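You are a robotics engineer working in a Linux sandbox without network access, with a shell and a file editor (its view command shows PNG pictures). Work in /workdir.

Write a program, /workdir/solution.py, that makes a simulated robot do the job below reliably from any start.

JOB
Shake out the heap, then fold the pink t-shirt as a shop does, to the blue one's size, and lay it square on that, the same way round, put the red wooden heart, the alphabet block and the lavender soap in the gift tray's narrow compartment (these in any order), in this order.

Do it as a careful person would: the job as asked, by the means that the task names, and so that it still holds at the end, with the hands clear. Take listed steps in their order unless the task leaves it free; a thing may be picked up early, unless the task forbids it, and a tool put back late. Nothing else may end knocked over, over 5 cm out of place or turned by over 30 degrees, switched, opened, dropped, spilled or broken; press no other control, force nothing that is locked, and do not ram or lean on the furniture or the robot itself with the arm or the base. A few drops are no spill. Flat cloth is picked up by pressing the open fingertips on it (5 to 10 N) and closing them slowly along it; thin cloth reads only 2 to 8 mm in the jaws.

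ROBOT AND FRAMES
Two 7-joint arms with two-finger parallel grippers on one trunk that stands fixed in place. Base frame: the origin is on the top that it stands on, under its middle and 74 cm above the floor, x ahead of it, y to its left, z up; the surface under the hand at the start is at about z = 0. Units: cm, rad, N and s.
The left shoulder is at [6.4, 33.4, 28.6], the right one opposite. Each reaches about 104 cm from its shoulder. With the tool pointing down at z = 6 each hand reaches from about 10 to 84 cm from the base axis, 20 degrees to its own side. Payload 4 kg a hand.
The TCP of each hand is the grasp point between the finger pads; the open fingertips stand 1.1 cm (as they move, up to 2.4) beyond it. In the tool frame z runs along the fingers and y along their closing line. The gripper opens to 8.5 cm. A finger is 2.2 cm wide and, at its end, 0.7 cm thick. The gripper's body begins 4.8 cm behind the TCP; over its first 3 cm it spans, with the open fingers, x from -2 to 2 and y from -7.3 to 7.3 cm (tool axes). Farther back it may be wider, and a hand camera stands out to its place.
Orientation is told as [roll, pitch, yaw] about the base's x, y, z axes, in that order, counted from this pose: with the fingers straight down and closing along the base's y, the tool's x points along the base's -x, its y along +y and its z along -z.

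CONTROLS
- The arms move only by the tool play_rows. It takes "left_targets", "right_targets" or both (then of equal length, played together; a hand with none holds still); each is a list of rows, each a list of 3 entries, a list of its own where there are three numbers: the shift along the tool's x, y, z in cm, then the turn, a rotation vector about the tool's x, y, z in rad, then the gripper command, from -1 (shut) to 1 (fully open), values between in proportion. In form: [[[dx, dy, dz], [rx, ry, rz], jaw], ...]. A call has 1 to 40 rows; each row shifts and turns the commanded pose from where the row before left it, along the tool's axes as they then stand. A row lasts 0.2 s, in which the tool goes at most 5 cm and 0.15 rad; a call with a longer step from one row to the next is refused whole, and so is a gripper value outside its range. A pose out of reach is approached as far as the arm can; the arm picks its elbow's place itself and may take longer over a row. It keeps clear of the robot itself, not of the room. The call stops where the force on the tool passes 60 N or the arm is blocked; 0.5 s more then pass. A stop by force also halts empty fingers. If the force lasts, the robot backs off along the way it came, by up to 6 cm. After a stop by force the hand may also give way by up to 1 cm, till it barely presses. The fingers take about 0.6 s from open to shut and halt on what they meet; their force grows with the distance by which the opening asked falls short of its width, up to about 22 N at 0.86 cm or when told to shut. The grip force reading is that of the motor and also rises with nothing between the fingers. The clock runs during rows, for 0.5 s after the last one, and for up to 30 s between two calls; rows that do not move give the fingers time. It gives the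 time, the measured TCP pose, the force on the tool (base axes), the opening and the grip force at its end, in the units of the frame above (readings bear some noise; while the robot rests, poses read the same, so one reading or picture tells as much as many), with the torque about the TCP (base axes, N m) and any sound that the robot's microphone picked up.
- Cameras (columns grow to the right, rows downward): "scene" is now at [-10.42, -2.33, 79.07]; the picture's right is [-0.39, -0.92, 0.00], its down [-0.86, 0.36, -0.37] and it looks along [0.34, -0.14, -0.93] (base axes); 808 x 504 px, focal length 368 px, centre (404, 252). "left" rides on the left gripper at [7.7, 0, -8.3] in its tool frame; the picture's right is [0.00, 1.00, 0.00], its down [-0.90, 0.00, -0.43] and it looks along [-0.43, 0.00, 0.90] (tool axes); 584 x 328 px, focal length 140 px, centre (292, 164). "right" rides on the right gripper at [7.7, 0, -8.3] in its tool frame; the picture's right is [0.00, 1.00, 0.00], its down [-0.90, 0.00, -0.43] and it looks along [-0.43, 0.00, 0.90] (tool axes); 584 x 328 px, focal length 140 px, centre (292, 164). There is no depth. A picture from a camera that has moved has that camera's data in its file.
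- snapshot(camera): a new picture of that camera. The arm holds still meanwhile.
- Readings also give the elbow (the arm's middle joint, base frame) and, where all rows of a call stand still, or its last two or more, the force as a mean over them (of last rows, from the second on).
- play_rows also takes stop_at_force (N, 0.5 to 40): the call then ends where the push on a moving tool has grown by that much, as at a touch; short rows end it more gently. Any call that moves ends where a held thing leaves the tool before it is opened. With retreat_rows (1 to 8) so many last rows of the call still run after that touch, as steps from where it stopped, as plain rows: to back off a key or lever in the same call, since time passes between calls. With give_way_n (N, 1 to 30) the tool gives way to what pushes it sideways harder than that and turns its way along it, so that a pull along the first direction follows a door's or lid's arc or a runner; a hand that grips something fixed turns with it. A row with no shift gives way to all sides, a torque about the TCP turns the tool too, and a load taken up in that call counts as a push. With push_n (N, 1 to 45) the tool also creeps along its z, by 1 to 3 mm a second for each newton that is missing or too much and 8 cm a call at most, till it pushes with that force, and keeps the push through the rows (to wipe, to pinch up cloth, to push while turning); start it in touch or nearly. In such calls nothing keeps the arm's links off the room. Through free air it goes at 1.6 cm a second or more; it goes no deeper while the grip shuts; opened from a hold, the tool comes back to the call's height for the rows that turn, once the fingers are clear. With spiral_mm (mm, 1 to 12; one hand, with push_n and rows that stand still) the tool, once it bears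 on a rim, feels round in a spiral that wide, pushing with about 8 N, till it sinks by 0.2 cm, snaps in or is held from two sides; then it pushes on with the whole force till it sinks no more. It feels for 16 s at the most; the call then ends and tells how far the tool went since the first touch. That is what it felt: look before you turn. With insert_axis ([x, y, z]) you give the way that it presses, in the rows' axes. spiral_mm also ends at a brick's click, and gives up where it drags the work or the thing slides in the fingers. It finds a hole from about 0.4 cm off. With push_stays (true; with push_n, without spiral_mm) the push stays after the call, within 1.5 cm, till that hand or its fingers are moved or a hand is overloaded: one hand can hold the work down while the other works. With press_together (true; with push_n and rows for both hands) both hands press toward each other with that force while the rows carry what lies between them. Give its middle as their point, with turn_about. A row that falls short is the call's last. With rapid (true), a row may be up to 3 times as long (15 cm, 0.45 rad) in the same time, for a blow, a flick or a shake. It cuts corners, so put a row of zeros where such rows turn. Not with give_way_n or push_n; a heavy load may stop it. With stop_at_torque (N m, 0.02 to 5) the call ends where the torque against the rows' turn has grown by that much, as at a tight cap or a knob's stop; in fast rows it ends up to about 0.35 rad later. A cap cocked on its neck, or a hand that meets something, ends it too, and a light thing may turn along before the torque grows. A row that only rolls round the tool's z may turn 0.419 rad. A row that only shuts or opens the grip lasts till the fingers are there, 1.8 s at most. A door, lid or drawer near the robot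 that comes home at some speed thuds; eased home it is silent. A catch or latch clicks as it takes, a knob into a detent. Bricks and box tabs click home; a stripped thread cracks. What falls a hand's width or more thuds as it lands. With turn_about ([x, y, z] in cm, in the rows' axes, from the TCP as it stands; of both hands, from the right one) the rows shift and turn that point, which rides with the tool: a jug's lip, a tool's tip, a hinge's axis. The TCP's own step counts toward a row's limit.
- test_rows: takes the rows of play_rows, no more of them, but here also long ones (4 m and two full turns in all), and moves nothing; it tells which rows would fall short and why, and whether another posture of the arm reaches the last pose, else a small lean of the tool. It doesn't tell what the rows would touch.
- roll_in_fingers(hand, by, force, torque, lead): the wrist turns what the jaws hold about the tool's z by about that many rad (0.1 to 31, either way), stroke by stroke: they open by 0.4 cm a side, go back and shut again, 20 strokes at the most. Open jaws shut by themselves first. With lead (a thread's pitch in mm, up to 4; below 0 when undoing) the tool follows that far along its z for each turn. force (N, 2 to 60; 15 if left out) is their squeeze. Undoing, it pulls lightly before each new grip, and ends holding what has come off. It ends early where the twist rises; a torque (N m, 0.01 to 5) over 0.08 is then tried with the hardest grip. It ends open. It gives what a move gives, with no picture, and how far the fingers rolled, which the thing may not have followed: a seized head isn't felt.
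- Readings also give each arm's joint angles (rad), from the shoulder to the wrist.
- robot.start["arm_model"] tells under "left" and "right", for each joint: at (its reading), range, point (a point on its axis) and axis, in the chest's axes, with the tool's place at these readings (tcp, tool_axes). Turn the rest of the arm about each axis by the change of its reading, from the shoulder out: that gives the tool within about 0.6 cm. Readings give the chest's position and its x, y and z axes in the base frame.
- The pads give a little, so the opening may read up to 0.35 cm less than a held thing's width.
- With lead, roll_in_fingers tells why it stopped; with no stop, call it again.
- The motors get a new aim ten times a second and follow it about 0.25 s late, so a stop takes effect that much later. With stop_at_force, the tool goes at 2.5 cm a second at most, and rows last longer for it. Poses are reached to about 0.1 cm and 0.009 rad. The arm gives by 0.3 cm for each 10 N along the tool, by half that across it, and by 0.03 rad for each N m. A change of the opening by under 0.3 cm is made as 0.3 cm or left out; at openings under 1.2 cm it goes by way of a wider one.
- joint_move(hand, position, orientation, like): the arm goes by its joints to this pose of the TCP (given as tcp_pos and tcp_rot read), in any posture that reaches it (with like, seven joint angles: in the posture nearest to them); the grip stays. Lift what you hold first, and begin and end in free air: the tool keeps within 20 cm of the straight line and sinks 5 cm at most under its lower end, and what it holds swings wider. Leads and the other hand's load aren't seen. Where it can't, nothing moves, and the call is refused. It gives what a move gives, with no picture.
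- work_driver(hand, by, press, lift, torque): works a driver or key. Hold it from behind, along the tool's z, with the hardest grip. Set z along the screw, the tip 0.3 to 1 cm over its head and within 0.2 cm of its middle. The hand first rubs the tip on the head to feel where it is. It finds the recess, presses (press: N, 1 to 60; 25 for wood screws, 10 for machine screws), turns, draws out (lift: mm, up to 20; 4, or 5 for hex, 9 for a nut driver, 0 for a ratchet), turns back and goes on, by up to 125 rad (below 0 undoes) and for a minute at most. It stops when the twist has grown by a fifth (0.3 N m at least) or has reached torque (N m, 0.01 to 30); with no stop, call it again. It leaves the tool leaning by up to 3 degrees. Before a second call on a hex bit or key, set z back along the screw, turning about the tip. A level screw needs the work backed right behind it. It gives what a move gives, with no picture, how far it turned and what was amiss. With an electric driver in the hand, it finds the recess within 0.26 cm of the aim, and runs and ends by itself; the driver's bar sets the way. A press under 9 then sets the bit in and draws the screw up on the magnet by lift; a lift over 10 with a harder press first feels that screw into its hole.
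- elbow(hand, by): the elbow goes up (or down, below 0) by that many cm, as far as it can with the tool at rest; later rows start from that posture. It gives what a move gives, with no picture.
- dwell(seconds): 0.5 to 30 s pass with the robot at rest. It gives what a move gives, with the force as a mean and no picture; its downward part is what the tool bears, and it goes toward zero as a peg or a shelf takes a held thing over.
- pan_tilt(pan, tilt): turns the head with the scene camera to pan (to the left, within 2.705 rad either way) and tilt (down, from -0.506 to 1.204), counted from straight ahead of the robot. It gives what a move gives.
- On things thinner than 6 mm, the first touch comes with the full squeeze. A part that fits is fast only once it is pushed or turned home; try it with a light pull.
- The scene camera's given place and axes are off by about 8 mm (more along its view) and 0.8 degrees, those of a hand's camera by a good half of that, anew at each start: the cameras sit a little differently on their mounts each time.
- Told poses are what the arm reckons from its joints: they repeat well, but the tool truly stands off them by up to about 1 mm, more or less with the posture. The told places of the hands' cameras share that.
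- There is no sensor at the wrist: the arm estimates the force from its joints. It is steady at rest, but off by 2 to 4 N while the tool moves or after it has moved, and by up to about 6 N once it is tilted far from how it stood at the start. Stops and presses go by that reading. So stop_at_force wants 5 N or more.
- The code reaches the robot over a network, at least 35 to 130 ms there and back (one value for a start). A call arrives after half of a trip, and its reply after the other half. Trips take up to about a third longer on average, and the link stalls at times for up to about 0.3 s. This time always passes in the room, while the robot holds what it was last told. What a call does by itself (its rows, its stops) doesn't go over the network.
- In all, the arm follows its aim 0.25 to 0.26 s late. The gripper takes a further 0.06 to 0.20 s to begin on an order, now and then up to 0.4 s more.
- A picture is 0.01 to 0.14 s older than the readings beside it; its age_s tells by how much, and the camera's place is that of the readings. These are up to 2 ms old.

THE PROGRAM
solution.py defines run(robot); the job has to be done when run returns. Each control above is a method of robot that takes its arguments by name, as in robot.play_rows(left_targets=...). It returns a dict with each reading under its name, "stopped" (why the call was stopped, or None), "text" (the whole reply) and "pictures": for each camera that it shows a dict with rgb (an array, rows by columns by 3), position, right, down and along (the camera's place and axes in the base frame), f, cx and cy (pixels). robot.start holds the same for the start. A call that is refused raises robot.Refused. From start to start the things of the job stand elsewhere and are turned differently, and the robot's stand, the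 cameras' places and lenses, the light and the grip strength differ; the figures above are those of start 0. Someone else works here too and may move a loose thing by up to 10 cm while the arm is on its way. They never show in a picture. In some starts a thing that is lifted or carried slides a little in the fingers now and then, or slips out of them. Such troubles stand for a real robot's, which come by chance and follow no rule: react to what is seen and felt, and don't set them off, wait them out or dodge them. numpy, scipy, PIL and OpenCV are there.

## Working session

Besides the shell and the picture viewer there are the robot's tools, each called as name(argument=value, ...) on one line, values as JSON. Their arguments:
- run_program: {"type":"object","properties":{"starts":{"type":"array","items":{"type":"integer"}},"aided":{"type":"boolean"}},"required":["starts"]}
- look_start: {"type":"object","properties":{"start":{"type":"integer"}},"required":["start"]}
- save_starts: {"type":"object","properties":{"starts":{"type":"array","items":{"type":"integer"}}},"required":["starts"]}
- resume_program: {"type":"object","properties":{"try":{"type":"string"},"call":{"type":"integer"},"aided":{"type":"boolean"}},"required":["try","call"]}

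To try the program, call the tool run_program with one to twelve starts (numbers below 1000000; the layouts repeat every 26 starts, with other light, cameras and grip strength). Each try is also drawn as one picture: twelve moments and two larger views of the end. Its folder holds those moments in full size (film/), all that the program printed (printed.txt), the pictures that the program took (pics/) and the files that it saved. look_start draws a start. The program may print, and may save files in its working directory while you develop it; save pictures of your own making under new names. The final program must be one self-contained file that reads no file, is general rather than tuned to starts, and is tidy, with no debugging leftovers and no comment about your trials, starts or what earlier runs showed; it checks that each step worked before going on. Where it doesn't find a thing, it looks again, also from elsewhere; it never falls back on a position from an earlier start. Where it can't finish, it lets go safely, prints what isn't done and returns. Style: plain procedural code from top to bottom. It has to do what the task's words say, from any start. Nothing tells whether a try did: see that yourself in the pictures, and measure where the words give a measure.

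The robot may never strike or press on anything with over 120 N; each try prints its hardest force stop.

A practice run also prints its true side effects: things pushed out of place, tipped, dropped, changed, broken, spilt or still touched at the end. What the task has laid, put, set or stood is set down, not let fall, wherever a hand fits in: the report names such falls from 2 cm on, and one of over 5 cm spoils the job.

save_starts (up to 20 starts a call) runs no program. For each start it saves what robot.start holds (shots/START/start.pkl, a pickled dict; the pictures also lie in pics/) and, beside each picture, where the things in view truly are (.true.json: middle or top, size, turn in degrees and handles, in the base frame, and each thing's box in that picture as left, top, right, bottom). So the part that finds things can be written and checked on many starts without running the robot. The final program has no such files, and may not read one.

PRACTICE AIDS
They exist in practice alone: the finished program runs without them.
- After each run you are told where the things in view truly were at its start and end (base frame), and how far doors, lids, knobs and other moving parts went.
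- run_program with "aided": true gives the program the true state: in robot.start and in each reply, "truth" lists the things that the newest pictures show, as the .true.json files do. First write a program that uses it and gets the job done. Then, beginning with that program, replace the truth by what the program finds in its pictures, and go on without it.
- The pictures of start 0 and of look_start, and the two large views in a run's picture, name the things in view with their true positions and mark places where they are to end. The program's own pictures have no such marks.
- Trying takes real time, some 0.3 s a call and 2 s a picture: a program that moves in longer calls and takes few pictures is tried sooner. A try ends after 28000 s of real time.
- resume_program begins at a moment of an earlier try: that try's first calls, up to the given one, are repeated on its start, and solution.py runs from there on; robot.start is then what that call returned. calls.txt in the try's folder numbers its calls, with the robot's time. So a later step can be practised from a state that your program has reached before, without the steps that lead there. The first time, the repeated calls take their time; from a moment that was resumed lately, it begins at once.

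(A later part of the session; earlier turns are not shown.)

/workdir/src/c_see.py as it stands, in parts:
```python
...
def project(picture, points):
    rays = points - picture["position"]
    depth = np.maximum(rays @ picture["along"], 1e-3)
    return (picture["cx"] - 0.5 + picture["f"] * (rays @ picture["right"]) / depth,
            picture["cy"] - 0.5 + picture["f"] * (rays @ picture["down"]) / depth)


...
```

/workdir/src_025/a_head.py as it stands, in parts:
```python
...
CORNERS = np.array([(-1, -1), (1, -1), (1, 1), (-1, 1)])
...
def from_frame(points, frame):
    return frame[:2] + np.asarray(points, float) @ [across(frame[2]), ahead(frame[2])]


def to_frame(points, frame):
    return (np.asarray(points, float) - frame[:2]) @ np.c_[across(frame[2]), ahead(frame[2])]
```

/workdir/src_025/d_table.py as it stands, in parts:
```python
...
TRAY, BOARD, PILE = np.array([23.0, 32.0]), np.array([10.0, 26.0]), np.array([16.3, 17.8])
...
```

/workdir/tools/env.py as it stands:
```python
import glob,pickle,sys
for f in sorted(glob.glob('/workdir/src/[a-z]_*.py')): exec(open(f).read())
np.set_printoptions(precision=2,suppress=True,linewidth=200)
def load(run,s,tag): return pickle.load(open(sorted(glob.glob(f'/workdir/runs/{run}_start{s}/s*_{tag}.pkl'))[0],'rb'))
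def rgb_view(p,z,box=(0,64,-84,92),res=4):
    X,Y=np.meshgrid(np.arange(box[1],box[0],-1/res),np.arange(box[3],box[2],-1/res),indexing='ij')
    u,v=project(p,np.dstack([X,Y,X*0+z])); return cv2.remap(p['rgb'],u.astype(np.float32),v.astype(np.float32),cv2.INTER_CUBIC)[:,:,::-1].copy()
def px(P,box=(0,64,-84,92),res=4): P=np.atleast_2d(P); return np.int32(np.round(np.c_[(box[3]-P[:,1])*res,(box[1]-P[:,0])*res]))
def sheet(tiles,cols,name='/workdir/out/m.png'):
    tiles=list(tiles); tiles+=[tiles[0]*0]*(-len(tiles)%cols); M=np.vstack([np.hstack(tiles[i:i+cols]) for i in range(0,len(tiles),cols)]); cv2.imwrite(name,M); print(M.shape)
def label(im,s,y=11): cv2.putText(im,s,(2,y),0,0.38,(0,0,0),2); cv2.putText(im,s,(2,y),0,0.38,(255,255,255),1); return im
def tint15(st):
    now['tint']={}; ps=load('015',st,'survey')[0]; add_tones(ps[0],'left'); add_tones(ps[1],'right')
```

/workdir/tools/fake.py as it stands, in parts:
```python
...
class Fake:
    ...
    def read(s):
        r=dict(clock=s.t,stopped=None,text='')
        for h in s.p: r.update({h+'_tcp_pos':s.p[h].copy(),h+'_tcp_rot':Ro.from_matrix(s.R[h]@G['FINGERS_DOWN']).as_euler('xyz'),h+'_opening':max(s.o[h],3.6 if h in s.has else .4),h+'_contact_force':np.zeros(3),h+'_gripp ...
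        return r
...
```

```bash
cd /workdir; cat tools/lg.py | head -30; python3 tools/lg.py 027 | cut -c1-900
```

```text
# lg.py run [starts] : one compact line per event of the shirt's part
import sys,glob,re
run=sys.argv[1]; starts=sys.argv[2].split(',') if len(sys.argv)>2 else sorted([d.split('start')[1] for d in glob.glob(f'/workdir/runs/{run}_start*')],key=int)
for s in starts:
    out=[]
    for l in open(f'/workdir/runs/{run}_start{s}/log.txt'):
        m=re.match(r'\[(\d+) (\d+)\] (.*)',l.strip())
        if not m: continue
        n,t,r=m.groups(); w=r.split()
        if w[0]=='STATE': out.append(f"\n {n}@{t} a{w[2]} b{w[4]} h{w[6]} f{w[8]}")
        elif w[0]=='ready?': out.append(f"r{w[4]} sl{float(w[6]):.0f},{float(w[7]):.0f}")
        elif w[0]=='lay_by_end': out.append(('HEM' if w[1]=='-1' else 'SHO')+('>home' if 'home' in r else '>side')+' s'+w[w.index('strain')+1])
        elif w[0]=='rope': out.append('rope'+w[1][0]+str(int(float(w[-1]))))
        elif w[0]=='span': out.append('sp%.0f'%float(w[1]))
        elif w[0]=='GUESS': out.append('G'+w[1])
        elif w[0]=='overlap' and float(w[1])>2: out.append('ov'+w[1])
        elif w[0]=='FOLDED': out.append('FOLDED'+r[r.index(']')+1:].replace('open','o'))
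        elif w[0]=='STACKED': out.append(r[:r.index('{')] if '{' in r else r)
        elif w[0]=='TROUBLE' and ('folding' in r or 'shaking' in r or 'making' in r): out.append(f'!!{n} '+re.sub(r'stopped in row \d+ |; the comm.*|\(the readings.*','',r[25:]))
        elif w[0]=='RECOVER': out.append('!!RECOVER')
    print('==',s,' '.join(out))
== 30 roper14 
 41@93 a241 b2.37 h1.84 f1 ropel14 roper27 sp37 
 97@195 a414 b2.03 h0.82 f1 roper40 sp39 
 130@251 a520 b2.00 h1.01 f1 Gsleeves sp42 
 151@282 a632 b1.64 h0.27 f1 Gclean HEM>side s0.14 sp25 
 168@316 a868 b0.36 h0.20 f-1 SHO>home s0.42 sp25 
 185@351 a898 b0.55 h0.44 f1 r3.71 sl-21,19 SHO>side s0.14 sp25 
 202@384 a945 b0.39 h0.23 f1 r2.84 sl-21,20 HEM>home s0.1 sp25 
 219@419 a903 b0.47 h0.24 f1 r2.53 sl-17,16 FOLDED [14.8 34.3] 0.94 7.7 o 0.51 top 4.1 FOLDED [14.5 17.3] 0.97 4.03 o 0.26 top 3.7 STACKED beyond [ 1.7  0.5 -0.9 -0.5] fill 0.84 print 8.69 collar [ 2.5 -3. ] 0.12 pleats 0.0  !!281 the pink shirt does not lie square on the blue one 
 287@552 a333 b2.24 h1.59 f1 ropel14 roper29 ropel40 sp42 
 348@676 a904 b0.32 h0.19 f1 r6.32 sl-21,21 SHO>side s0.44 sp24 
 364@709 a870 b0.44 h0.53 f1 r3.58 sl-18,16 HEM>home s0.1 sp25 !!379 time ran out before the shirt lay flat
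== 33 ropel14 
 41@77 a229 b2.36 h1.81 f1 roper37 sp35 
 73@143 a492 b1.73 h0.81 f1 Gnone roper36 sp36 
 105@207 a494 b1.78 h1.13 f1 Gnone roper38 sp40 
 139@268 a548 b1.75 h1.04 f1 Gnone ropel26 sp34 
 176@335 a449 b1.97 h1.09 f1 Gnone ropel35 sp38 
 211@396 a458 b1.91 h0.90 f1 Gnone ropel30 roper38 sp41 
 262@492 a573 b1.71 h0.88 f1 Gsleeves sp43 
 284@526 a646 b1.59 h0.45 f1 Gclean HEM>side s0.13 sp26 
 302@562 a864 b0.47 h0.28 f-1 SHO>home s0.42 sp25 
 319@598 a872 b0.77 h0.77 f1 r4.92 sl-20,19 SHO>home s0.4 sp24 
 335@628 a931 b0.44 h0.37 f1 r2.85 sl-21,20 FOLDED [15.6 34.1] 0.94 9.64 o 0.53 top 2.7 FOLDED [15.9 17.9] 0.94 5.04 o 0.29 top 3.3 STACKED beyond [ 1.6  1.3 -0.2 -0.4] fill 0.86 print 7.88 collar [ 1.  -1.2] 0.11 pleats 0.0  !!397 the pink shirt does not lie square on the blue one
== 35 roper14 
 51@93 a244 b2.33 h1.81 f1 roper24 ropel14 roper28 sp34 
 124@227 a557 b1.73 h0.95 f1 Gsleeves sp35 
 143@262 a704 b1.47 h0.45 f1 Gclean HEM>side s0.14 sp25 
 161@294 a856 b0.73 h0.49 f1 r4.21 sl-17,18 SHO>home s0.43 sp25 
 178@330 a899 b0.43 h0.31 f1 r2.65 sl-20,20 HEM>home s0.27 sp25 
 195@361 a886 b0.50 h0.31 f1 r2.62 sl-17,17 FOLDED [15.3 34.4] 0.95 7.22 o 0.52 top 3.4 FOLDED [15.3 17.6] 0.94 3.76 o 0.28 top 4.0 STACKED beyond [ 1.   1.1 -0.1 -0.7] fill 0.87 print 7.38 collar [ 1.2 -1.5] 0.09 pleats 0.0 
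== 37 roper14 
 41@84 a244 b2.36 h1.68 f1 ropel24 roper21 sp36 
 94@186 a667 b1.46 h0.91 f1 Gsleeves sp43 
 115@219 a644 b1.65 h0.31 f1 Gclean HEM>side s0.14 sp25 
 133@252 a852 b0.30 h0.22 f-1 SHO>home s0.42 sp25 
 150@287 a910 b0.48 h0.51 f1 r2.91 sl-21,19 HEM>home s0.12 sp25 
 168@320 a885 b0.47 h0.30 f1 r2.83 sl-16,16 FOLDED [15.3 34.5] 0.94 8.43 o 0.53 top 3.4 FOLDED [15.  16.8] 0.96 5.34 o 0.26 top 3.9 STACKED beyond [ 0.7  0.9  2.4 -1. ] fill 0.83 print 9.5 collar [-0.5 -2.8] 0.12 pleats 0.12  !!230 the pink shirt does not lie square on the blue one 
 236@453 a365 b2.22 h1.46 f-1 ropel14 roper40 sp39 
 283@550 a574 b1.75 h0.92 f1 Gsleeves sp40 
 304@582 a692 b1.61 h0.31 f1 Gclean HEM>side s0.14 sp25 
 324@619 a804 b0.79 h0.84 f-1 SHO>home s0.42 sp25 
 341@654 a913 b0.48 h0.35 f1 r2.96 sl-21,19 SHO>home s0.4 sp25 
 358@685 a928 b0.42 h0.33 f1 r3.02 sl-21,19 FOLDED [15.3 34.2] 0.96 8.45 o 0.52 top 3.1 FOLDED [15.7 18.3] 0.85 10.09 o 0.26 top 4.5 !!388 a fold came out askew
== 38 ropel14 
 41@77 a228 b2.36 h1.83 f1 roper34 sp35 
 74@137 a631 b1.24 h0.93 f1 Gsleeves sp41 
 97@174 a483 b1.83 h0.80 f1 Gsleeves sp33 
 117@207 a728 b1.50 h0.66 f1 Gpit HEM>side s0.14 sp24 
 135@242 a815 b0.45 h0.27 f-1 SHO>home s0.43 sp25 
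 152@273 a909 b0.46 h0.37 f1 r3.29 sl-20,19 FOLDED [16.5 34. ] 0.92 9.82 o 0.55 top 2.6 FOLDED [16.5 17. ] 0.95 6.36 o 0.28 top 3.9 STACKED beyond [ 1.5  0.6 -0.3 -0.1] fill 0.91 print 8.0 collar [ 0.  -3.2] 0.1 pleats 0.0  !!214 the pink shirt does not lie square on the blue one 
 220@411 a371 b2.23 h1.56 f1 ropel14 roper40 sp42 
 270@512 a622 b1.52 h0.95 f1 Gsleeves sp43 
 291@545 a655 b1.57 h0.23 f1 Gclean HEM>side s0.14 sp26 
 309@578 a851 b0.42 h0.20 f-1 SHO>home s0.42 sp25 
 326@614 a913 b0.48 h0.39 f1 r3.44 sl-20,20 FOLDED [15.8 34.5] 0.93 9.85 o 0.52 top 2.8 FOLDED [16.2 17.2] 0.9 7.37 o 0.26 top 4.3 STACKED beyond [ 0.3  0.5  0.4 -0.4] fill 0.9 print 8.25 collar [-0.5 -4.2] 0.09 pleats 0.0 
== 45 ropel20 
 51@88 a265 b2.25 h1.40 f1 roper39 sp35 
 85@150 a535 b1.69 h0.52 f1 Gclean HEM>side s0.14 sp25 
 103@182 a825 b0.50 h0.42 f-1 SHO>home s0.43 sp28 
 122@216 a885 b0.81 h1.06 f1 r3.05 sl-21,18 SHO>home s0.4 sp25 
 139@245 a947 b0.44 h0.23 f1 r2.57 sl-20,20 FOLDED [15.2 34. ] 0.97 9.91 o 0.54 top 2.5 !!171 a pinch took no cloth 
 177@312 a512 b1.84 h1.21 f1 Gnone roper33 sp32 ropel40 sp32 roper38 sp41 
 256@448 a408 b1.93 h0.75 f1 ropel40 sp43 
 291@507 a583 b1.71 h1.10 f1 Gsleeves sp43 
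 313@542 a619 b1.65 h0.52 f1 Gclean HEM>side s0.14 sp25 
 331@575 a835 b0.39 h0.30 f1 r3.0 sl-16,15 SHO>home s0.41 sp25 
 348@612 a892 b0.57 h0.35 f1 r2.96 sl-19,19 FOLDED [15.5 34.6] 0.93 8.43 o 0.53 top 3.7 FOLDED [15.5 18.1] 0.94 4.0 o 0.28 top 3.5 STACKED beyond [ 1.6  1.5  1.6 -1.3] fill 0.82 print 7.62 collar [ 3.8 -0.8] 0.09 pleats 1.31  !!410 the pink shirt does not lie square on the blue one
== 46 ropel14 
 41@75 a226 b2.36 h1.79 f1 roper40 sp35 
 73@131 a504 b1.71 h0.86 f1 Gnone roper40 sp40 
 108@196 a491 b1.85 h0.72 f1 Gnone roper40 sp42 
 143@263 a527 b1.79 h1.08 f1 Gsleeves sp35 
 162@294 a664 b1.57 h0.51 f1 Gclean HEM>side s0.15 sp24 
 179@328 a844 b0.48 h0.26 f-1 SHO>home s0.41 sp27 
 197@363 a892 b0.55 h0.45 f1 r3.58 sl-21,19 SHO>home s0.39 sp24 
 213@394 a903 b0.46 h0.41 f1 r3.28 sl-18,19 SHO>side s0.15 sp25 
 230@426 a894 b0.45 h0.30 f1 r2.87 sl-17,19 HEM>home s0.13 sp25 
 247@459 a840 b0.51 h0.39 f1 r3.8 sl-16,14 SHO>home s0.39 sp26 
 265@489 a908 b0.36 h0.19 f1 r2.99 sl-18,20 FOLDED [15.2 33.8] 0.97 8.57 o 0.52 top 3.4 FOLDED [15.5 17. ] 0.96 4.45 o 0.26 top 3.7 STACKED beyond [ 1.4  0.5 -0.3  0.2] fill 0.83 print 7.5 collar [-1.  -2.5] 0.08 pleats 0.0  !!327 the pink shirt does not lie square on the blue one 
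 333@616 a341 b2.22 h1.55 f1 ropel14 roper40 sp42 
 383@711 a613 b1.64 h0.82 f1 Gsleeves sp43 !!402 time ran out before the shirt lay flat
== 49 ropel14 
 41@79 a294 b2.12 h1.01 f1 roper40 sp42 
 73@138 a836 b0.95 h0.22 f1 r9.71 sl-21,20 HEM>side s0.16 sp24 
 90@169 a886 b0.43 h0.21 f-1 SHO>home s0.4 sp25 
 107@204 a929 b0.29 h0.20 f1 r3.54 sl-20,19 FOLDED [15.6 34.2] 0.94 10.43 o 0.53 top 3.4 FOLDED [15.6 17.5] 0.95 5.74 o 0.28 top 3.4 STACKED beyond [ 1.8  1.   0.3 -0.9] fill 0.84 print 8.25 collar [-0.5 -2.2] 0.1 pleats 0.0  !!169 the pink shirt does not lie square on the blue one 
 175@331 a358 b2.24 h1.56 f-1 ropel14 roper37 sp38 
 223@420 a509 b1.79 h1.03 f1 Gpit HEM>side s0.14 sp28 
 243@454 a740 b1.45 h1.04 f1 Gpit HEM>home s0.14 sp23 
 261@486 a825 b0.62 h0.57 f1 r3.33 sl-16,13 SHO>home s0.38 sp25 
 278@516 a907 b0.36 h0.32 f1 r3.25 sl-21,18 FOLDED [16.1 34.3] 0.93 9.19 o 0.54 top 3.0 FOLDED [16.3 17.7] 0.93 5.39 o 0.28 top 3.6 STACKED beyond [ 2.1  1.5  1.7 -1. ] fill 0.84 print 8.75 collar [ 3.8 -1. ] 0.09 pleats 1.31  !!340 the pink shirt does not lie square on the blue one 
 346@649 a392 b2.05 h1.14 f-1 ropel14 roper38 sp42 !!392 time ran out before the shirt lay flat
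== 53 ropel14 
 41@83 a309 b2.23 h1.57 f1 roper39 sp42 
 75@145 a593 b1.71 h1.07 f-1 Gsleeves sp42 
 96@179 a644 b1.49 h0.45 f1 Gclean HEM>side s0.08 sp25 
 114@213 a861 b0.42 h0.20 f1 r3.36 sl-16,15 SHO>home s0.51 sp27 
 132@251 a924 b0.43 h0.21 f1 r2.98 sl-20,20 FOLDED [16.6 34.1] 0.94 8.57 o 0.57 top 2.9 FOLDED [17. 17.] 0.92 6.02 o 0.28 top 3.5 STACKED beyond [1.5 1.1 0.4 0.1] fill 0.81 print 7.75 collar [ 0.2 -3. ] 0.09 pleats 0.0  !!194 the pink shirt does not lie square on the blue one 
 200@386 a365 b2.24 h1.59 f1 ropel14 roper38 sp41 
 248@490 a649 b1.52 h1.06 f1 Gsleeves sp42 
 267@523 a653 b1.59 h0.40 f1 Gclean HEM>side s0.09 sp25 
 285@557 a850 b0.50 h0.35 f-1 SHO>home s0.44 sp25 
 302@593 a915 b0.37 h0.32 f1 r3.84 sl-21,19 FOLDED [15.  33.5] 0.95 8.93 o 0.50 top 3.1 FOLDED [15.2 17. ] 0.95 8.49 o 0.26 top 3.6 STACKED beyond [0.7 0.3 0.1 1.6] fill 0.81 print 8.62 collar [-0.5 -4. ] 0.08 pleats 0.0  !!346 the pink shirt does not lie square on the blue one 
 352@690 a354 b2.17 h1.41 f1 ropel14 roper40 sp42 !!395 time ran out before the shirt lay flat
== 57 ropel14 
 41@76 a218 b2.37 h1.83 f1 ropel21 roper39 sp42 
 89@170 a634 b1.73 h1.06 f1 Gsleeves sp42 
 108@201 a661 b1.55 h0.32 f1 Gclean HEM>side s0.14 sp24 
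 125@232 a872 b0.39 h0.26 f1 r2.87 sl-17,15 SHO>home s0.42 sp25 
 142@268 a921 b0.38 h0.32 f1 r2.77 sl-19,20 FOLDED [15.2 33.9] 0.92 9.44 o 0.50 top 3.6 FOLDED [14.9 18.1] 0.94 4.92 o 0.27 top 3.9 STACKED beyond [ 1.5  1.6 -0.9 -1.1] fill 0.86 print 7.88 collar [ 3.2 -1. ] 0.09 pleats 0.0  !!204 the pink shirt does not lie square on the blue one 
 210@393 a339 b2.24 h1.60 f1 ropel14 roper40 sp41 
 259@490 a639 b1.52 h0.94 f1 Gsleeves sp43 
 279@522 a664 b1.57 h0.29 f1 Gclean HEM>side s0.14 sp25 
 297@555 a856 b0.40 h0.25 f-1 SHO>home s0.43 sp25 
 314@585 a919 b0.26 h0.24 f1 r2.99 sl-20,21 FOLDED [15.6 33.6] 0.94 8.75 o 0.53 top 2.6 FOLDED [15.4 16.9] 0.92 7.23 o 0.27 top 4.0 STACKED beyond [ 1.2  1.3 -0.2 -0.3] fill 0.86 print 8.62 collar [ 0.8 -2.8] 0.1 pleats 0.0 
== 80 roper17 
 49@102 a249 b2.23 h1.29 f1 ropel28 sp38 
 84@161 a591 b1.97 h0.90 f1 Gsleeves sp43 
 105@199 a654 b1.64 h0.23 f1 Gclean HEM>side s0.79 sp25 
 122@235 a879 b0.50 h0.20 f-1 SHO>home s0.34 sp25 
 139@268 a913 b0.37 h0.28 f1 r3.06 sl-20,20 SHO>side s0.16 sp24 
 155@302 a915 b0.29 h0.25 f-1 HEM>home s0.18 sp25 
 172@334 a902 b0.54 h0.25 f1 r3.25 sl-18,18 FOLDED [15.5 34.9] 0.94 8.37 o 0.54 top 3.2 FOLDED [16.5 17.5] 0.94 4.65 o 0.29 top 3.6 STACKED beyond [ 0.6 -0.1  1.8  0.7] fill 0.86 print 12.31 collar [-1.8 -3. ] 0.14 pleats 0.06  !!234 the pink shirt does not lie square on the blue one 
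 240@475 a376 b2.22 h1.44 f1 ropel14 roper40 sp43 
 289@573 a614 b1.68 h1.03 f1 Gsleeves sp43 
 309@605 a664 b1.51 h0.20 f1 Gclean HEM>side s0.71 sp26 
 327@641 a882 b0.48 h0.21 f1 r3.4 sl-15,17 SHO>home s0.33 sp25 
 344@673 a906 b0.36 h0.37 f1 r3.21 sl-20,18 FOLDED [15.4 34.8] 0.93 8.58 o 0.52 top 3.6 FOLDED [14.9 18.5] 0.85 14.3 o 0.26 top 5.2 !!374 a fold came out askew 
 380@739 a247 b2.29 h1.72 f1 ropel30 sp41 !!412 time ran out before the shirt lay flat
== 93 roper16 
 43@89 a372 b1.99 h1.00 f1 roper40 sp42 
 76@150 a650 b1.64 h0.25 f1 Gclean HEM>side s0.16 sp25 
 93@186 a890 b0.45 h0.27 f-1 SHO>home s0.35 sp25 
 110@220 a872 b0.30 h0.30 f1 r4.88 sl-18,18 SHO>side s0.13 sp25 
 127@250 a903 b0.27 h0.20 f-1 HEM>home s0.18 sp25 
 144@284 a876 b0.36 h0.19 f1 r2.94 sl-17,19 FOLDED [15.2 34.3] 0.95 14.68 o 0.52 top 4.4 FOLDED [15.5 17.6] 0.91 5.33 o 0.26 top 4.9 STACKED beyond [ 1.3  1.3 -0.4 -0.8] fill 0.85 print 6.56 collar [ 1.5 -1.5] 0.08 pleats 0.0 
```

```bash
cd /workdir; for s in 30 33 35 37 38 45 46 49 53 57 80 93; do echo "$s: $(grep -E 'SIDES|SHORT' runs/027_start$s/log.txt | sed -E 's/ [0-9]+\] SIDES//' | cut -c1-150| tr '\n' ' ')"; done; grep -h "tucked" runs/027_start{37,38}/log.txt | cut -c1-150
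cat > tools/stk.py <<'E'
exec(open('/workdir/tools/env.py').read())
tiles=[]; res=9; W=26
for a in sys.argv[1:]:
    r,s,n=a.split(':'); f=glob.glob(f'runs/{r}_start{s}/s{int(n):03d}_*.pkl')[0]
    things,truth,tint=pickle.load(open(f,'rb')); p=things[0]
    t=truth['pink baby t-shirt']; b=truth['folded blue baby t-shirt']; pile=np.r_[b['centre'][:2],np.radians(b['yaw']-90)]
    g=np.arange(-W/2,W/2,1/res); P=from_frame(np.dstack(np.meshgrid(g,g[::-1])),pile); u,v=project(p,np.dstack([P,P[...,0]*0+5.5]))
    im=cv2.remap(p['rgb'],u.astype(np.float32),v.astype(np.float32),cv2.INTER_CUBIC)[:,:,::-1].copy()
    q=lambda L:np.int32(np.round((np.atleast_2d(L)*[1,-1]+W/2)*res))
    cv2.polylines(im,[q(CORNERS*PILE/2)],True,(255,0,0),1)
    for c,k in zip(t['own_corners']+[t['neck']],[(0,255,0)]*2+[(255,0,0)]*2+[(0,255,255)]): cv2.circle(im,tuple(q(to_frame(c[:2],pile))[0]),2,k,-1)
    tiles.append(label(im,a[4:]+' top %.1f'%t['top_z']))
sheet(tiles,min(len(tiles),8))
E
```

```text
30: [263 [ 1.6  0.7 -0.9 -0.5] [269 [ 1.6  0.6 -0.8 -0.5] [275 [ 1.6  0.7 -0.8 -0.5] [281 [ 1.7  0.5 -0.9 -0.5] 
33: [379 [ 1.8  1.3 -0.2 -0.4] [385 [ 1.6  1.3 -0.2 -0.4] [391 [ 1.6  1.3 -0.2 -0.4] [397 [ 1.6  1.3 -0.2 -0.4] 
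35: [239 [ 1.   1.1 -0.1 -0.7] 
37: [212 [ 0.4  0.9  2.4 -1.2] [218 [ 0.4  0.8  2.4 -1. ] [224 [ 0.7  0.9  2.4 -1. ] [230 [ 0.7  0.9  2.4 -1. ] 
38: [196 [ 1.7  0.6 -0.2 -0.1] [202 [ 1.8  0.7 -0.2 -0.1] [208 [ 1.8  0.6 -0.3 -0.1] [214 [ 1.5  0.6 -0.3 -0.1] [370 [ 0.3  0.5  0.4 -0.4] 
45: [392 [ 1.6  1.5  1.8 -1.3] [398 [ 1.6  1.7  1.6 -1.3] [404 [ 1.6  1.5  1.5 -1.3] [410 [ 1.6  1.5  1.6 -1.3] 
46: [309 [ 1.5  0.6 -0.5  0.2] [315 [ 1.5  0.5 -0.5  0.2] [321 [ 1.5  0.5 -0.4  0.2] [327 [ 1.4  0.5 -0.3  0.2] 
49: [151 [ 1.8  1.   0.3 -0.9] [157 [ 1.9  1.   0.3 -0.9] [163 [ 1.8  0.9  0.3 -0.9] [169 [ 1.8  1.   0.3 -0.9] [322 [ 2.2  1.5  1.7 -1. ] [328 [ 2.1  1.5  1.7 -0.8] [334 [ 2.   1.5  1.7 -0.8] [340 [ 2.1  1.5  1.7 -1. ] 
53: [176 [1.8 1.  0.2 0.1] [182 [1.8 0.9 0.2 0.1] [188 [1.8 0.8 0.4 0.1] [194 [1.5 1.1 0.4 0.1] [346 [0.7 0.3 0.1 1.6] 
57: [186 [ 1.6  1.7 -0.9 -1.1] [192 [ 1.5  1.6 -0.9 -1.1] [198 [ 1.5  1.6 -0.9 -1.1] [204 [ 1.5  1.6 -0.9 -1.1] [358 [ 1.4  1.3 -0.3 -0.3] [364 [ 1.3  1.3 -0.3 -0.3] [370 [ 1.2  1.3 -0.3 -0.3] [376 [ 1.2  1.3 -0.2 -0.3] 
80: [216 [ 0.6 -0.1  1.8  0.7] [222 [ 0.6 -0.1  1.8  0.7] [228 [ 0.6 -0.2  1.8  0.7] [234 [ 0.6 -0.1  1.8  0.7] 
93: [188 [ 1.4  1.3 -0.4 -0.9] [194 [ 1.3  1.3 -0.3 -0.6] [200 [ 1.3  1.3 -0.4 -0.8] [206 [ 1.3  1.3 -0.4 -0.8] 
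[215 416] tucked l:[41.3 46.7  4.4] F[ 0.8  1.2 -0.8] o5.01 j3 0.12 r:[ 42. -15.  30.] F[-2.4 -1.8 -2.5] o4.09 j3 -0.41
[221 428] tucked l:[41.  46.6  4.4] F[0.9 3.  0.4] o5.01 j3 0.13 r:[ 42. -15.  30.] F[-2.1 -2.7 -2. ] o4.03 j3 -0.41
[227 441] tucked l:[41.  46.6  4.4] F[1.9 1.6 0.4] o5.01 j3 0.14 r:[ 42. -15.  30.] F[-3.4 -4.  -0.8] o4.03 j3 -0.41
[199 371] tucked l:[42.  56.2 30.1] F[-1.  -0.2  0.1] o4.0 j3 0.21 r:[33.7 32.6  4.4] F[-0.1 -0.6 -0.1] o4.88 j3 -0.67
[205 384] tucked l:[42.  56.2 30. ] F[-0.8 -0.9  0.7] o4.0 j3 0.21 r:[34.  32.5  4.4] F[ 0.6 -1.2  1.5] o4.88 j3 -0.69
[211 398] tucked l:[42.  55.9 30. ] F[0.3 0.3 0.8] o3.95 j3 0.21 r:[34.8 32.3  4.5] F[-1.1 -1.3  1.8] o4.88 j3 -0.69
```

```bash
cd /workdir; wc -l src/*.py; cat src/h_fold.py
```

```text
   63 src/a_head.py
  287 src/b_move.py
  124 src/c_see.py
  121 src/d_table.py
   30 src/dbg.py
  119 src/e_grip.py
  138 src/f_shape.py
  240 src/g_spread.py
  161 src/h_fold.py
   66 src/i_board.py
   67 src/j_find.py
  101 src/k_items.py
   62 src/z_run.py
 1579 total
# ---------------------------------------------------------------- folding and stacking

SIDE_FOLD = 7.7    # from the shirt's middle line
HEM_FOLD = 16.3    # from the collar's end
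LEAN_APART = 0.09  # of two hands that work close together


def plan_pair(grips, outward, ends, turn=0.0, apart=0.0):
    """Each hand's first and last aim for pinching two places of an edge and taking them on to their ends.

    Both may lean along the edge, which takes a wrist away from its shoulder and keeps the jaws level."""
    along = unit(grips[0] - grips[1])
    orders = [order for order in ((0, 1), (1, 0)) if abs(wrap(bearing(grips[order[0]] - grips[order[1]]) - np.pi / 2)) < 2.3]
    plans = [{side: [aim_at(grips[k], 1, bearing(outward), along * (lean + apart * (1 - 2 * k))),
                     aim_at(ends[k], 6, bearing(outward) + turn, ahead(bearing(along) + turn) * apart * (1 - 2 * k))]
              for side, k in zip(SIDE, order)}
             for lean in sorted(np.arange(-5, 6) * 0.09, key=abs) for order in orders]
    number, aims, effort = easiest(plans, 0.01)
    log('pair', effort, *[a[0] for a in aims.values()], 'tilt', jaw_tilt(aims))  #dbg
    return aims


def fold_over(grips, outward, line, z, apart=0.0):
    """Pinch an edge, carry it in an arc over a fold line through a place, lay it down and let go."""
    aims = plan_pair(grips, outward, grips - 2 * np.outer((grips - line) @ outward, outward), apart=apart)
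    pinch({side: aims[side][0] for side in SIDE}, {side: outward for side in SIDE})
    paths = {}
    for side in SIDE:
        start = now["aim"][side][:2]
        radius = (start - line) @ outward
        paths[side] = [to(start - outward * radius * (1 - np.cos(angle)), z + 0.7 * radius * np.sin(angle), rows=2)
                       for angle in np.linspace(0, np.pi, 9)[2:]]
    move(paths)
    hands('turned')  #dbg
    let_go({side: -outward for side in SIDE})


def fold_side(points, frame, sign):
    """Fold a side of the shirt, with its sleeve, onto its back."""
    local = to_frame(points, frame)
    levels = reach_of(local, 1, -1, sign * 10) + 1.8, np.clip(local[(sign * local[:, 0]).argmax(), 1] - 0.3, 22, 26)
    grips = from_frame([(reach_of(local, 0, sign, y), y) for y in levels], frame)
    fold_over(grips, sign * across(frame[2]), from_frame([sign * SIDE_FOLD, 0], frame), 1.2)


def near_corners(points, frame):
    """The places to pinch at the end of a strip that is opposite its collar."""
    local = to_frame(points, frame)
    sides = [reach_of(local, 0, sign, local[:, 1].min() + 4) - sign * 2.3 for sign in (-1, 1)]
    return np.array([(x, reach_of(local, 1, -1, x)) for x in sides])


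def look_folded(heading, z, height, least, most):
    """The folded shirt's points, frame and size; raises Trouble unless it is square and of the size wanted."""
    patch, tones = look_down(now["shirt"], z, height)
    frame, size = box_around(GRID[patch], heading)
    log('FOLDED', frame, size, patch.sum() / 16 / size.prod(), roughness(patch, tones, within(frame, [12, 7])), score())  #dbg
    if (size < least).any() or (size > most).any() or patch.sum() * CELL ** 2 < 0.86 * size.prod():
        raise Trouble("a fold came out askew")
    if size[1] < 25 and roughness(patch, tones, within(frame, [12, 7])) > 13:
        raise Trouble("a fold came out rumpled")
    return GRID[patch], frame, size


def fold(frame, points):
    """Fold both sides in and the hem up to the collar; gives the folded shirt's points, frame and size."""
    fold_side(points, frame, 1)
    fold_side(GRID[look_down(now["shirt"])[0]], frame, -1)
    now["shirt"] = from_frame([0, 16], frame)
    points, frame, size = look_folded(frame[2], 30, 1.0, (14.3, 31.5), (17.5, 35.8))
    fold_over(from_frame(near_corners(points, frame), frame), -ahead(frame[2]),
              from_frame([0, size[1] / 2 - HEM_FOLD], frame), 2.0, LEAN_APART)
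    now["shirt"] = from_frame([0, 8], frame)
    return look_folded(frame[2], 22, 1.5, (14.3, 15.8), (18.0, 19.3))


def stack(points, frame, size):
    """Lift the folded shirt by its fold and turn it over onto the pile, the collar touching first."""
    pile, edge = now["pile"], near_corners(points, frame)
    aims = plan_pair(from_frame(edge, frame), -ahead(frame[2]), from_frame(edge * [1, -1], pile),
                     wrap(pile[2] - frame[2]), LEAN_APART)
    for side, (first, last) in aims.items():
        way = -reachable_axes(side, last)[:, 2]
        first[4:6] = unit(way[:2]) * min(np.arccos(min(way[2], 1)), 0.45)
    pinch({side: aims[side][0] for side in SIDE}, {side: -ahead(frame[2]) for side in SIDE}, 2.4)
    held = {side: to_frame(now["aim"][side][:2], frame) for side in SIDE}
    hang = size[1] / 2 - np.mean([place[1] for place in held.values()])
    move({side: [to(from_frame(held[side] + [0, along * hang], frame), up * hang, rows=2)
                 for along, up in ((0.05, 0.25), (0.25, 0.6), (0.6, 0.95), (0.8, 1.45))] for side in SIDE})
    paths = {side: [to(from_frame([held[side][0], hang - size[1] / 2 + 0.3 - back * (hang + 1.5)], pile),
                       PILE_TOP + 1 + up * hang, aims[side][1][3], rows=2)
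                    for back, up in ((1, 1.25), (1, 0.92), (0.72, 0.78), (0.45, 0.52), (0.2, 0.22), (0, 0))]
             for side in SIDE}
    move({side: path[:1] for side, path in paths.items()}, step=3)
    now["shirt"] = pile[:2]
    move({side: path[1:] for side, path in paths.items()})
    hands('packet laid')  #dbg
    let_go({side: ahead(pile[2]) for side in SIDE}, 2.4)


def look_at_pile():
    """Find the blue shirt anew, from near."""
    pile = find_pile(hover(now["pile"][:2], 26))
    if pile is None:
        pile = find_pile(hover(now["pile"][:2], 38))
    if pile is None:
        raise Trouble("the blue shirt is not in sight")
    now["pile"] = pile
    log('pile', pile, true('blue'))  #dbg
    map_table()


def tuck_in(place):
    """With the side of the fingers, sweep what sticks out at a place of the pile's frame in onto the pile."""
    pile, out = now["pile"], np.sign(place[0]) * across(now["pile"][2])
    edge = from_frame([0, np.clip(place[1], -5.3, 5.3)], pile) + out * PILE[0] / 2
    start = edge + out * (abs(place[0]) - PILE[0] / 2 + 2.4)
    (side, (aim,)), = easiest([{side: [aim_at(start, 4, pile[2])]} for side in SIDE])[1].items()
    step_aside(OTHER[side], start)
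    map_heights((tray_of(pile), TRAY + 2, RIM_TOP + 0.3))
    move({side: [rise(side, 14), to(start, 14, aim[3], (0, 0), 5.0), to(z=RIM_TOP + 0.4)]})
    move({side: [to(edge + 2.0 * out, RIM_TOP + 0.7), to(edge + 0.8 * out, PILE_TOP - 0.1, rows=4)]}, step=0.8)
    hands('tucked')  #dbg
    move({side: [to(edge + 2.5 * out, rows=2), to(z=14)]})
    map_table()


def square_stack():
    """Tuck in what sticks out at the sides of the pile; gives the pink shirt's patch and the view of it."""
    for tucks_left in (3, 2, 1, 0):
        patch, tones = look_down(now["pile"][:2], 26, PILE_TOP + 0.8)
        local = to_frame(GRID[patch], now["pile"])
        farthest = local[abs(local[:, 0]).argmax(), 0]
        log('SIDES', np.r_[local.max(0), -local.min(0)] - np.tile(PILE / 2, 2))  #dbg
        if not tucks_left or not 1.0 < abs(farthest) - PILE[0] / 2 < 5:
            return patch, tones
        tuck_in([farthest, local[abs(local[:, 0] - farthest) < 0.8, 1].mean()])


def check_stack(patch, tones):
    """Raises Trouble unless the pink shirt lies smooth and square on the blue one, its collar in the middle on top."""
    local, inside = to_frame(GRID[patch], now["pile"]), ndimage.binary_erosion(patch, iterations=4)
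    beyond, size = np.r_[local.max(0), -local.min(0)] - np.tile(PILE / 2, 2), np.ptp(local, axis=0)
    printed, light = inside & ~is_pink(tones), np.nan_to_num(tones[..., 2])
    pleats = inside & (ndimage.grey_closing(light, size=7) - light > 0.3) & (distance_from(printed) > 0.6)
    collar, darkness = collar_seam(patch, tones, now["pile"], *FRONT_SEAM)
    log('STACKED beyond', beyond, 'fill', len(local) / 16 / size.prod(), 'print', printed.sum() / 16, 'collar', collar, darkness, 'pleats', pleats.sum() / 16, true('pink'), true('blue'))  #dbg
    if (beyond.max() > 1.5 or beyond.min() < -2.0 or abs(size - PILE).max() > 2.2
            or len(local) * CELL ** 2 < 0.83 * size.prod()):
        raise Trouble("the pink shirt does not lie square on the blue one")
    if pleats.sum() * CELL ** 2 > 1.5 or printed.sum() * CELL ** 2 < 5:
        raise Trouble("the pink shirt does not lie smooth")
    if darkness < 0.04 or abs(collar[0]) > 2.1:
        raise Trouble("the pink shirt's collar is not in the middle")


def lay_shirt_on_pile():
    folded = fold(*spread_out())
    look_at_pile()
    stack(*folded)
    check_stack(*square_stack())
```

```bash
cd /workdir; cat tools/stk.py; cat src/z_run.py; ls runs | tail -20
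```

```text
exec(open('/workdir/tools/env.py').read())
tiles=[]; res=9; W=26
for a in sys.argv[1:]:
    r,s,n=a.split(':'); f=glob.glob(f'runs/{r}_start{s}/s{int(n):03d}_*.pkl')[0]
    things,truth,tint=pickle.load(open(f,'rb')); p=things[0]
    t=truth['pink baby t-shirt']; b=truth['folded blue baby t-shirt']; pile=np.r_[b['centre'][:2],np.radians(b['yaw']-90)]
    g=np.arange(-W/2,W/2,1/res); P=from_frame(np.dstack(np.meshgrid(g,g[::-1])),pile); u,v=project(p,np.dstack([P,P[...,0]*0+5.5]))
    im=cv2.remap(p['rgb'],u.astype(np.float32),v.astype(np.float32),cv2.INTER_CUBIC)[:,:,::-1].copy()
    q=lambda L:np.int32(np.round((np.atleast_2d(L)*[1,-1]+W/2)*res))
    cv2.polylines(im,[q(CORNERS*PILE/2)],True,(255,0,0),1)
    for c,k in zip(t['own_corners']+[t['neck']],[(0,255,0)]*2+[(255,0,0)]*2+[(0,255,255)]): cv2.circle(im,tuple(q(to_frame(c[:2],pile))[0]),2,k,-1)
    tiles.append(label(im,a[4:]+' top %.1f'%t['top_z']))
sheet(tiles,min(len(tiles),8))
# ---------------------------------------------------------------- the job

def recover():
    """Set down whatever the hands hold and bring them up."""
    high = [side for side in SIDE if holds(side) and fingertips(side)[2] > 14][:1]
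    try:
        for side in SIDE:
            if side not in high:
                if holds(side) and fingertips(side)[2] <= 14:
                    lower(side)
                opening = max(PINCH_OPENING, min(reading(side, "opening") + 1.3, OPEN))
                move({side: [to(opening=opening, rows=4)]}, may_stop=True)
                move({side: [rise(side, 16)]})
        for side in high:
            let_go({side: ahead(lay_as_rope(side)[2])}, PINCH_OPENING)
    except Trouble as e:
        log('RECOVER failed', e)  #dbg
        still = [0, 0, 0]
        call("play_rows", **{side + "_targets": [[still, still, 0.3]] * 3 + [[[0, 0, -3], still, 0.3]] * 4 for side in SIDE})
        take_posture()


def attempt(what, seconds, step, *arguments):
    """Do a step, and again after each failure, till it works or its time is up."""
    now.update(deadline=clock() + seconds, failures=0)
    while True:
        try:
            return step(*arguments)
        except Trouble as trouble:
            log('TROUBLE', what[:16], trouble); hands('at')  #dbg
            now["failures"] += 1
            recover()
            if clock() > now["deadline"]:
                return print("Not done: %s (%s)" % (what, trouble))


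def run(robot):
    now.update(robot=robot, reading=robot.start, aim={}, tint={}, offset={}, lays=0, guesses=0, end=COLLAR_END)
    map_heights()
    try:
        take_posture()
        find_cameras()
        survey()
        log('map', now['pile'], now['board'], now['shirt'])  #dbg
        attempt("shaking the heap", 100, shake_heap)
        stops = way_for_board()
        log('stops', stops)  #dbg
        for stop in stops:
            attempt("making room", 60, push_board, stop)
        choose_work_place()
        save_now()  #dbg
        attempt("folding the pink shirt and laying it on the blue one", TIME_FOR_SHIRT, lay_shirt_on_pile)
        save_now()  #dbg
        for stop in stops[-2::-1] + [now["board_home"][:2]]:
            attempt("putting the board back", 120, push_board, stop)
        for name in SLOTS:
            attempt("putting the %s in the narrow compartment" % name, 200, put_item, name)
        keep('end', {k: v for k, v in hover(from_frame([0, -3], now["tray"]), 20, 'left').items() if k != 'tones'}, 'left')  #dbg
        travel({side: to([42, 25 * sign], 34, np.pi, (0, 0), OPEN) for side, sign in SIDE.items()}, 14)
    except Trouble as trouble:
        print("The job is not finished: %s" % trouble)
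    print('clock', round(now['reading']['clock']))  #dbg
025_start62
025_start65
025_start67
025_start70
025_start73
025_start76
025_start77
026_start76
027_start30
027_start33
027_start35
027_start37
027_start38
027_start45
027_start46
027_start49
027_start53
027_start57
027_start80
027_start93
```

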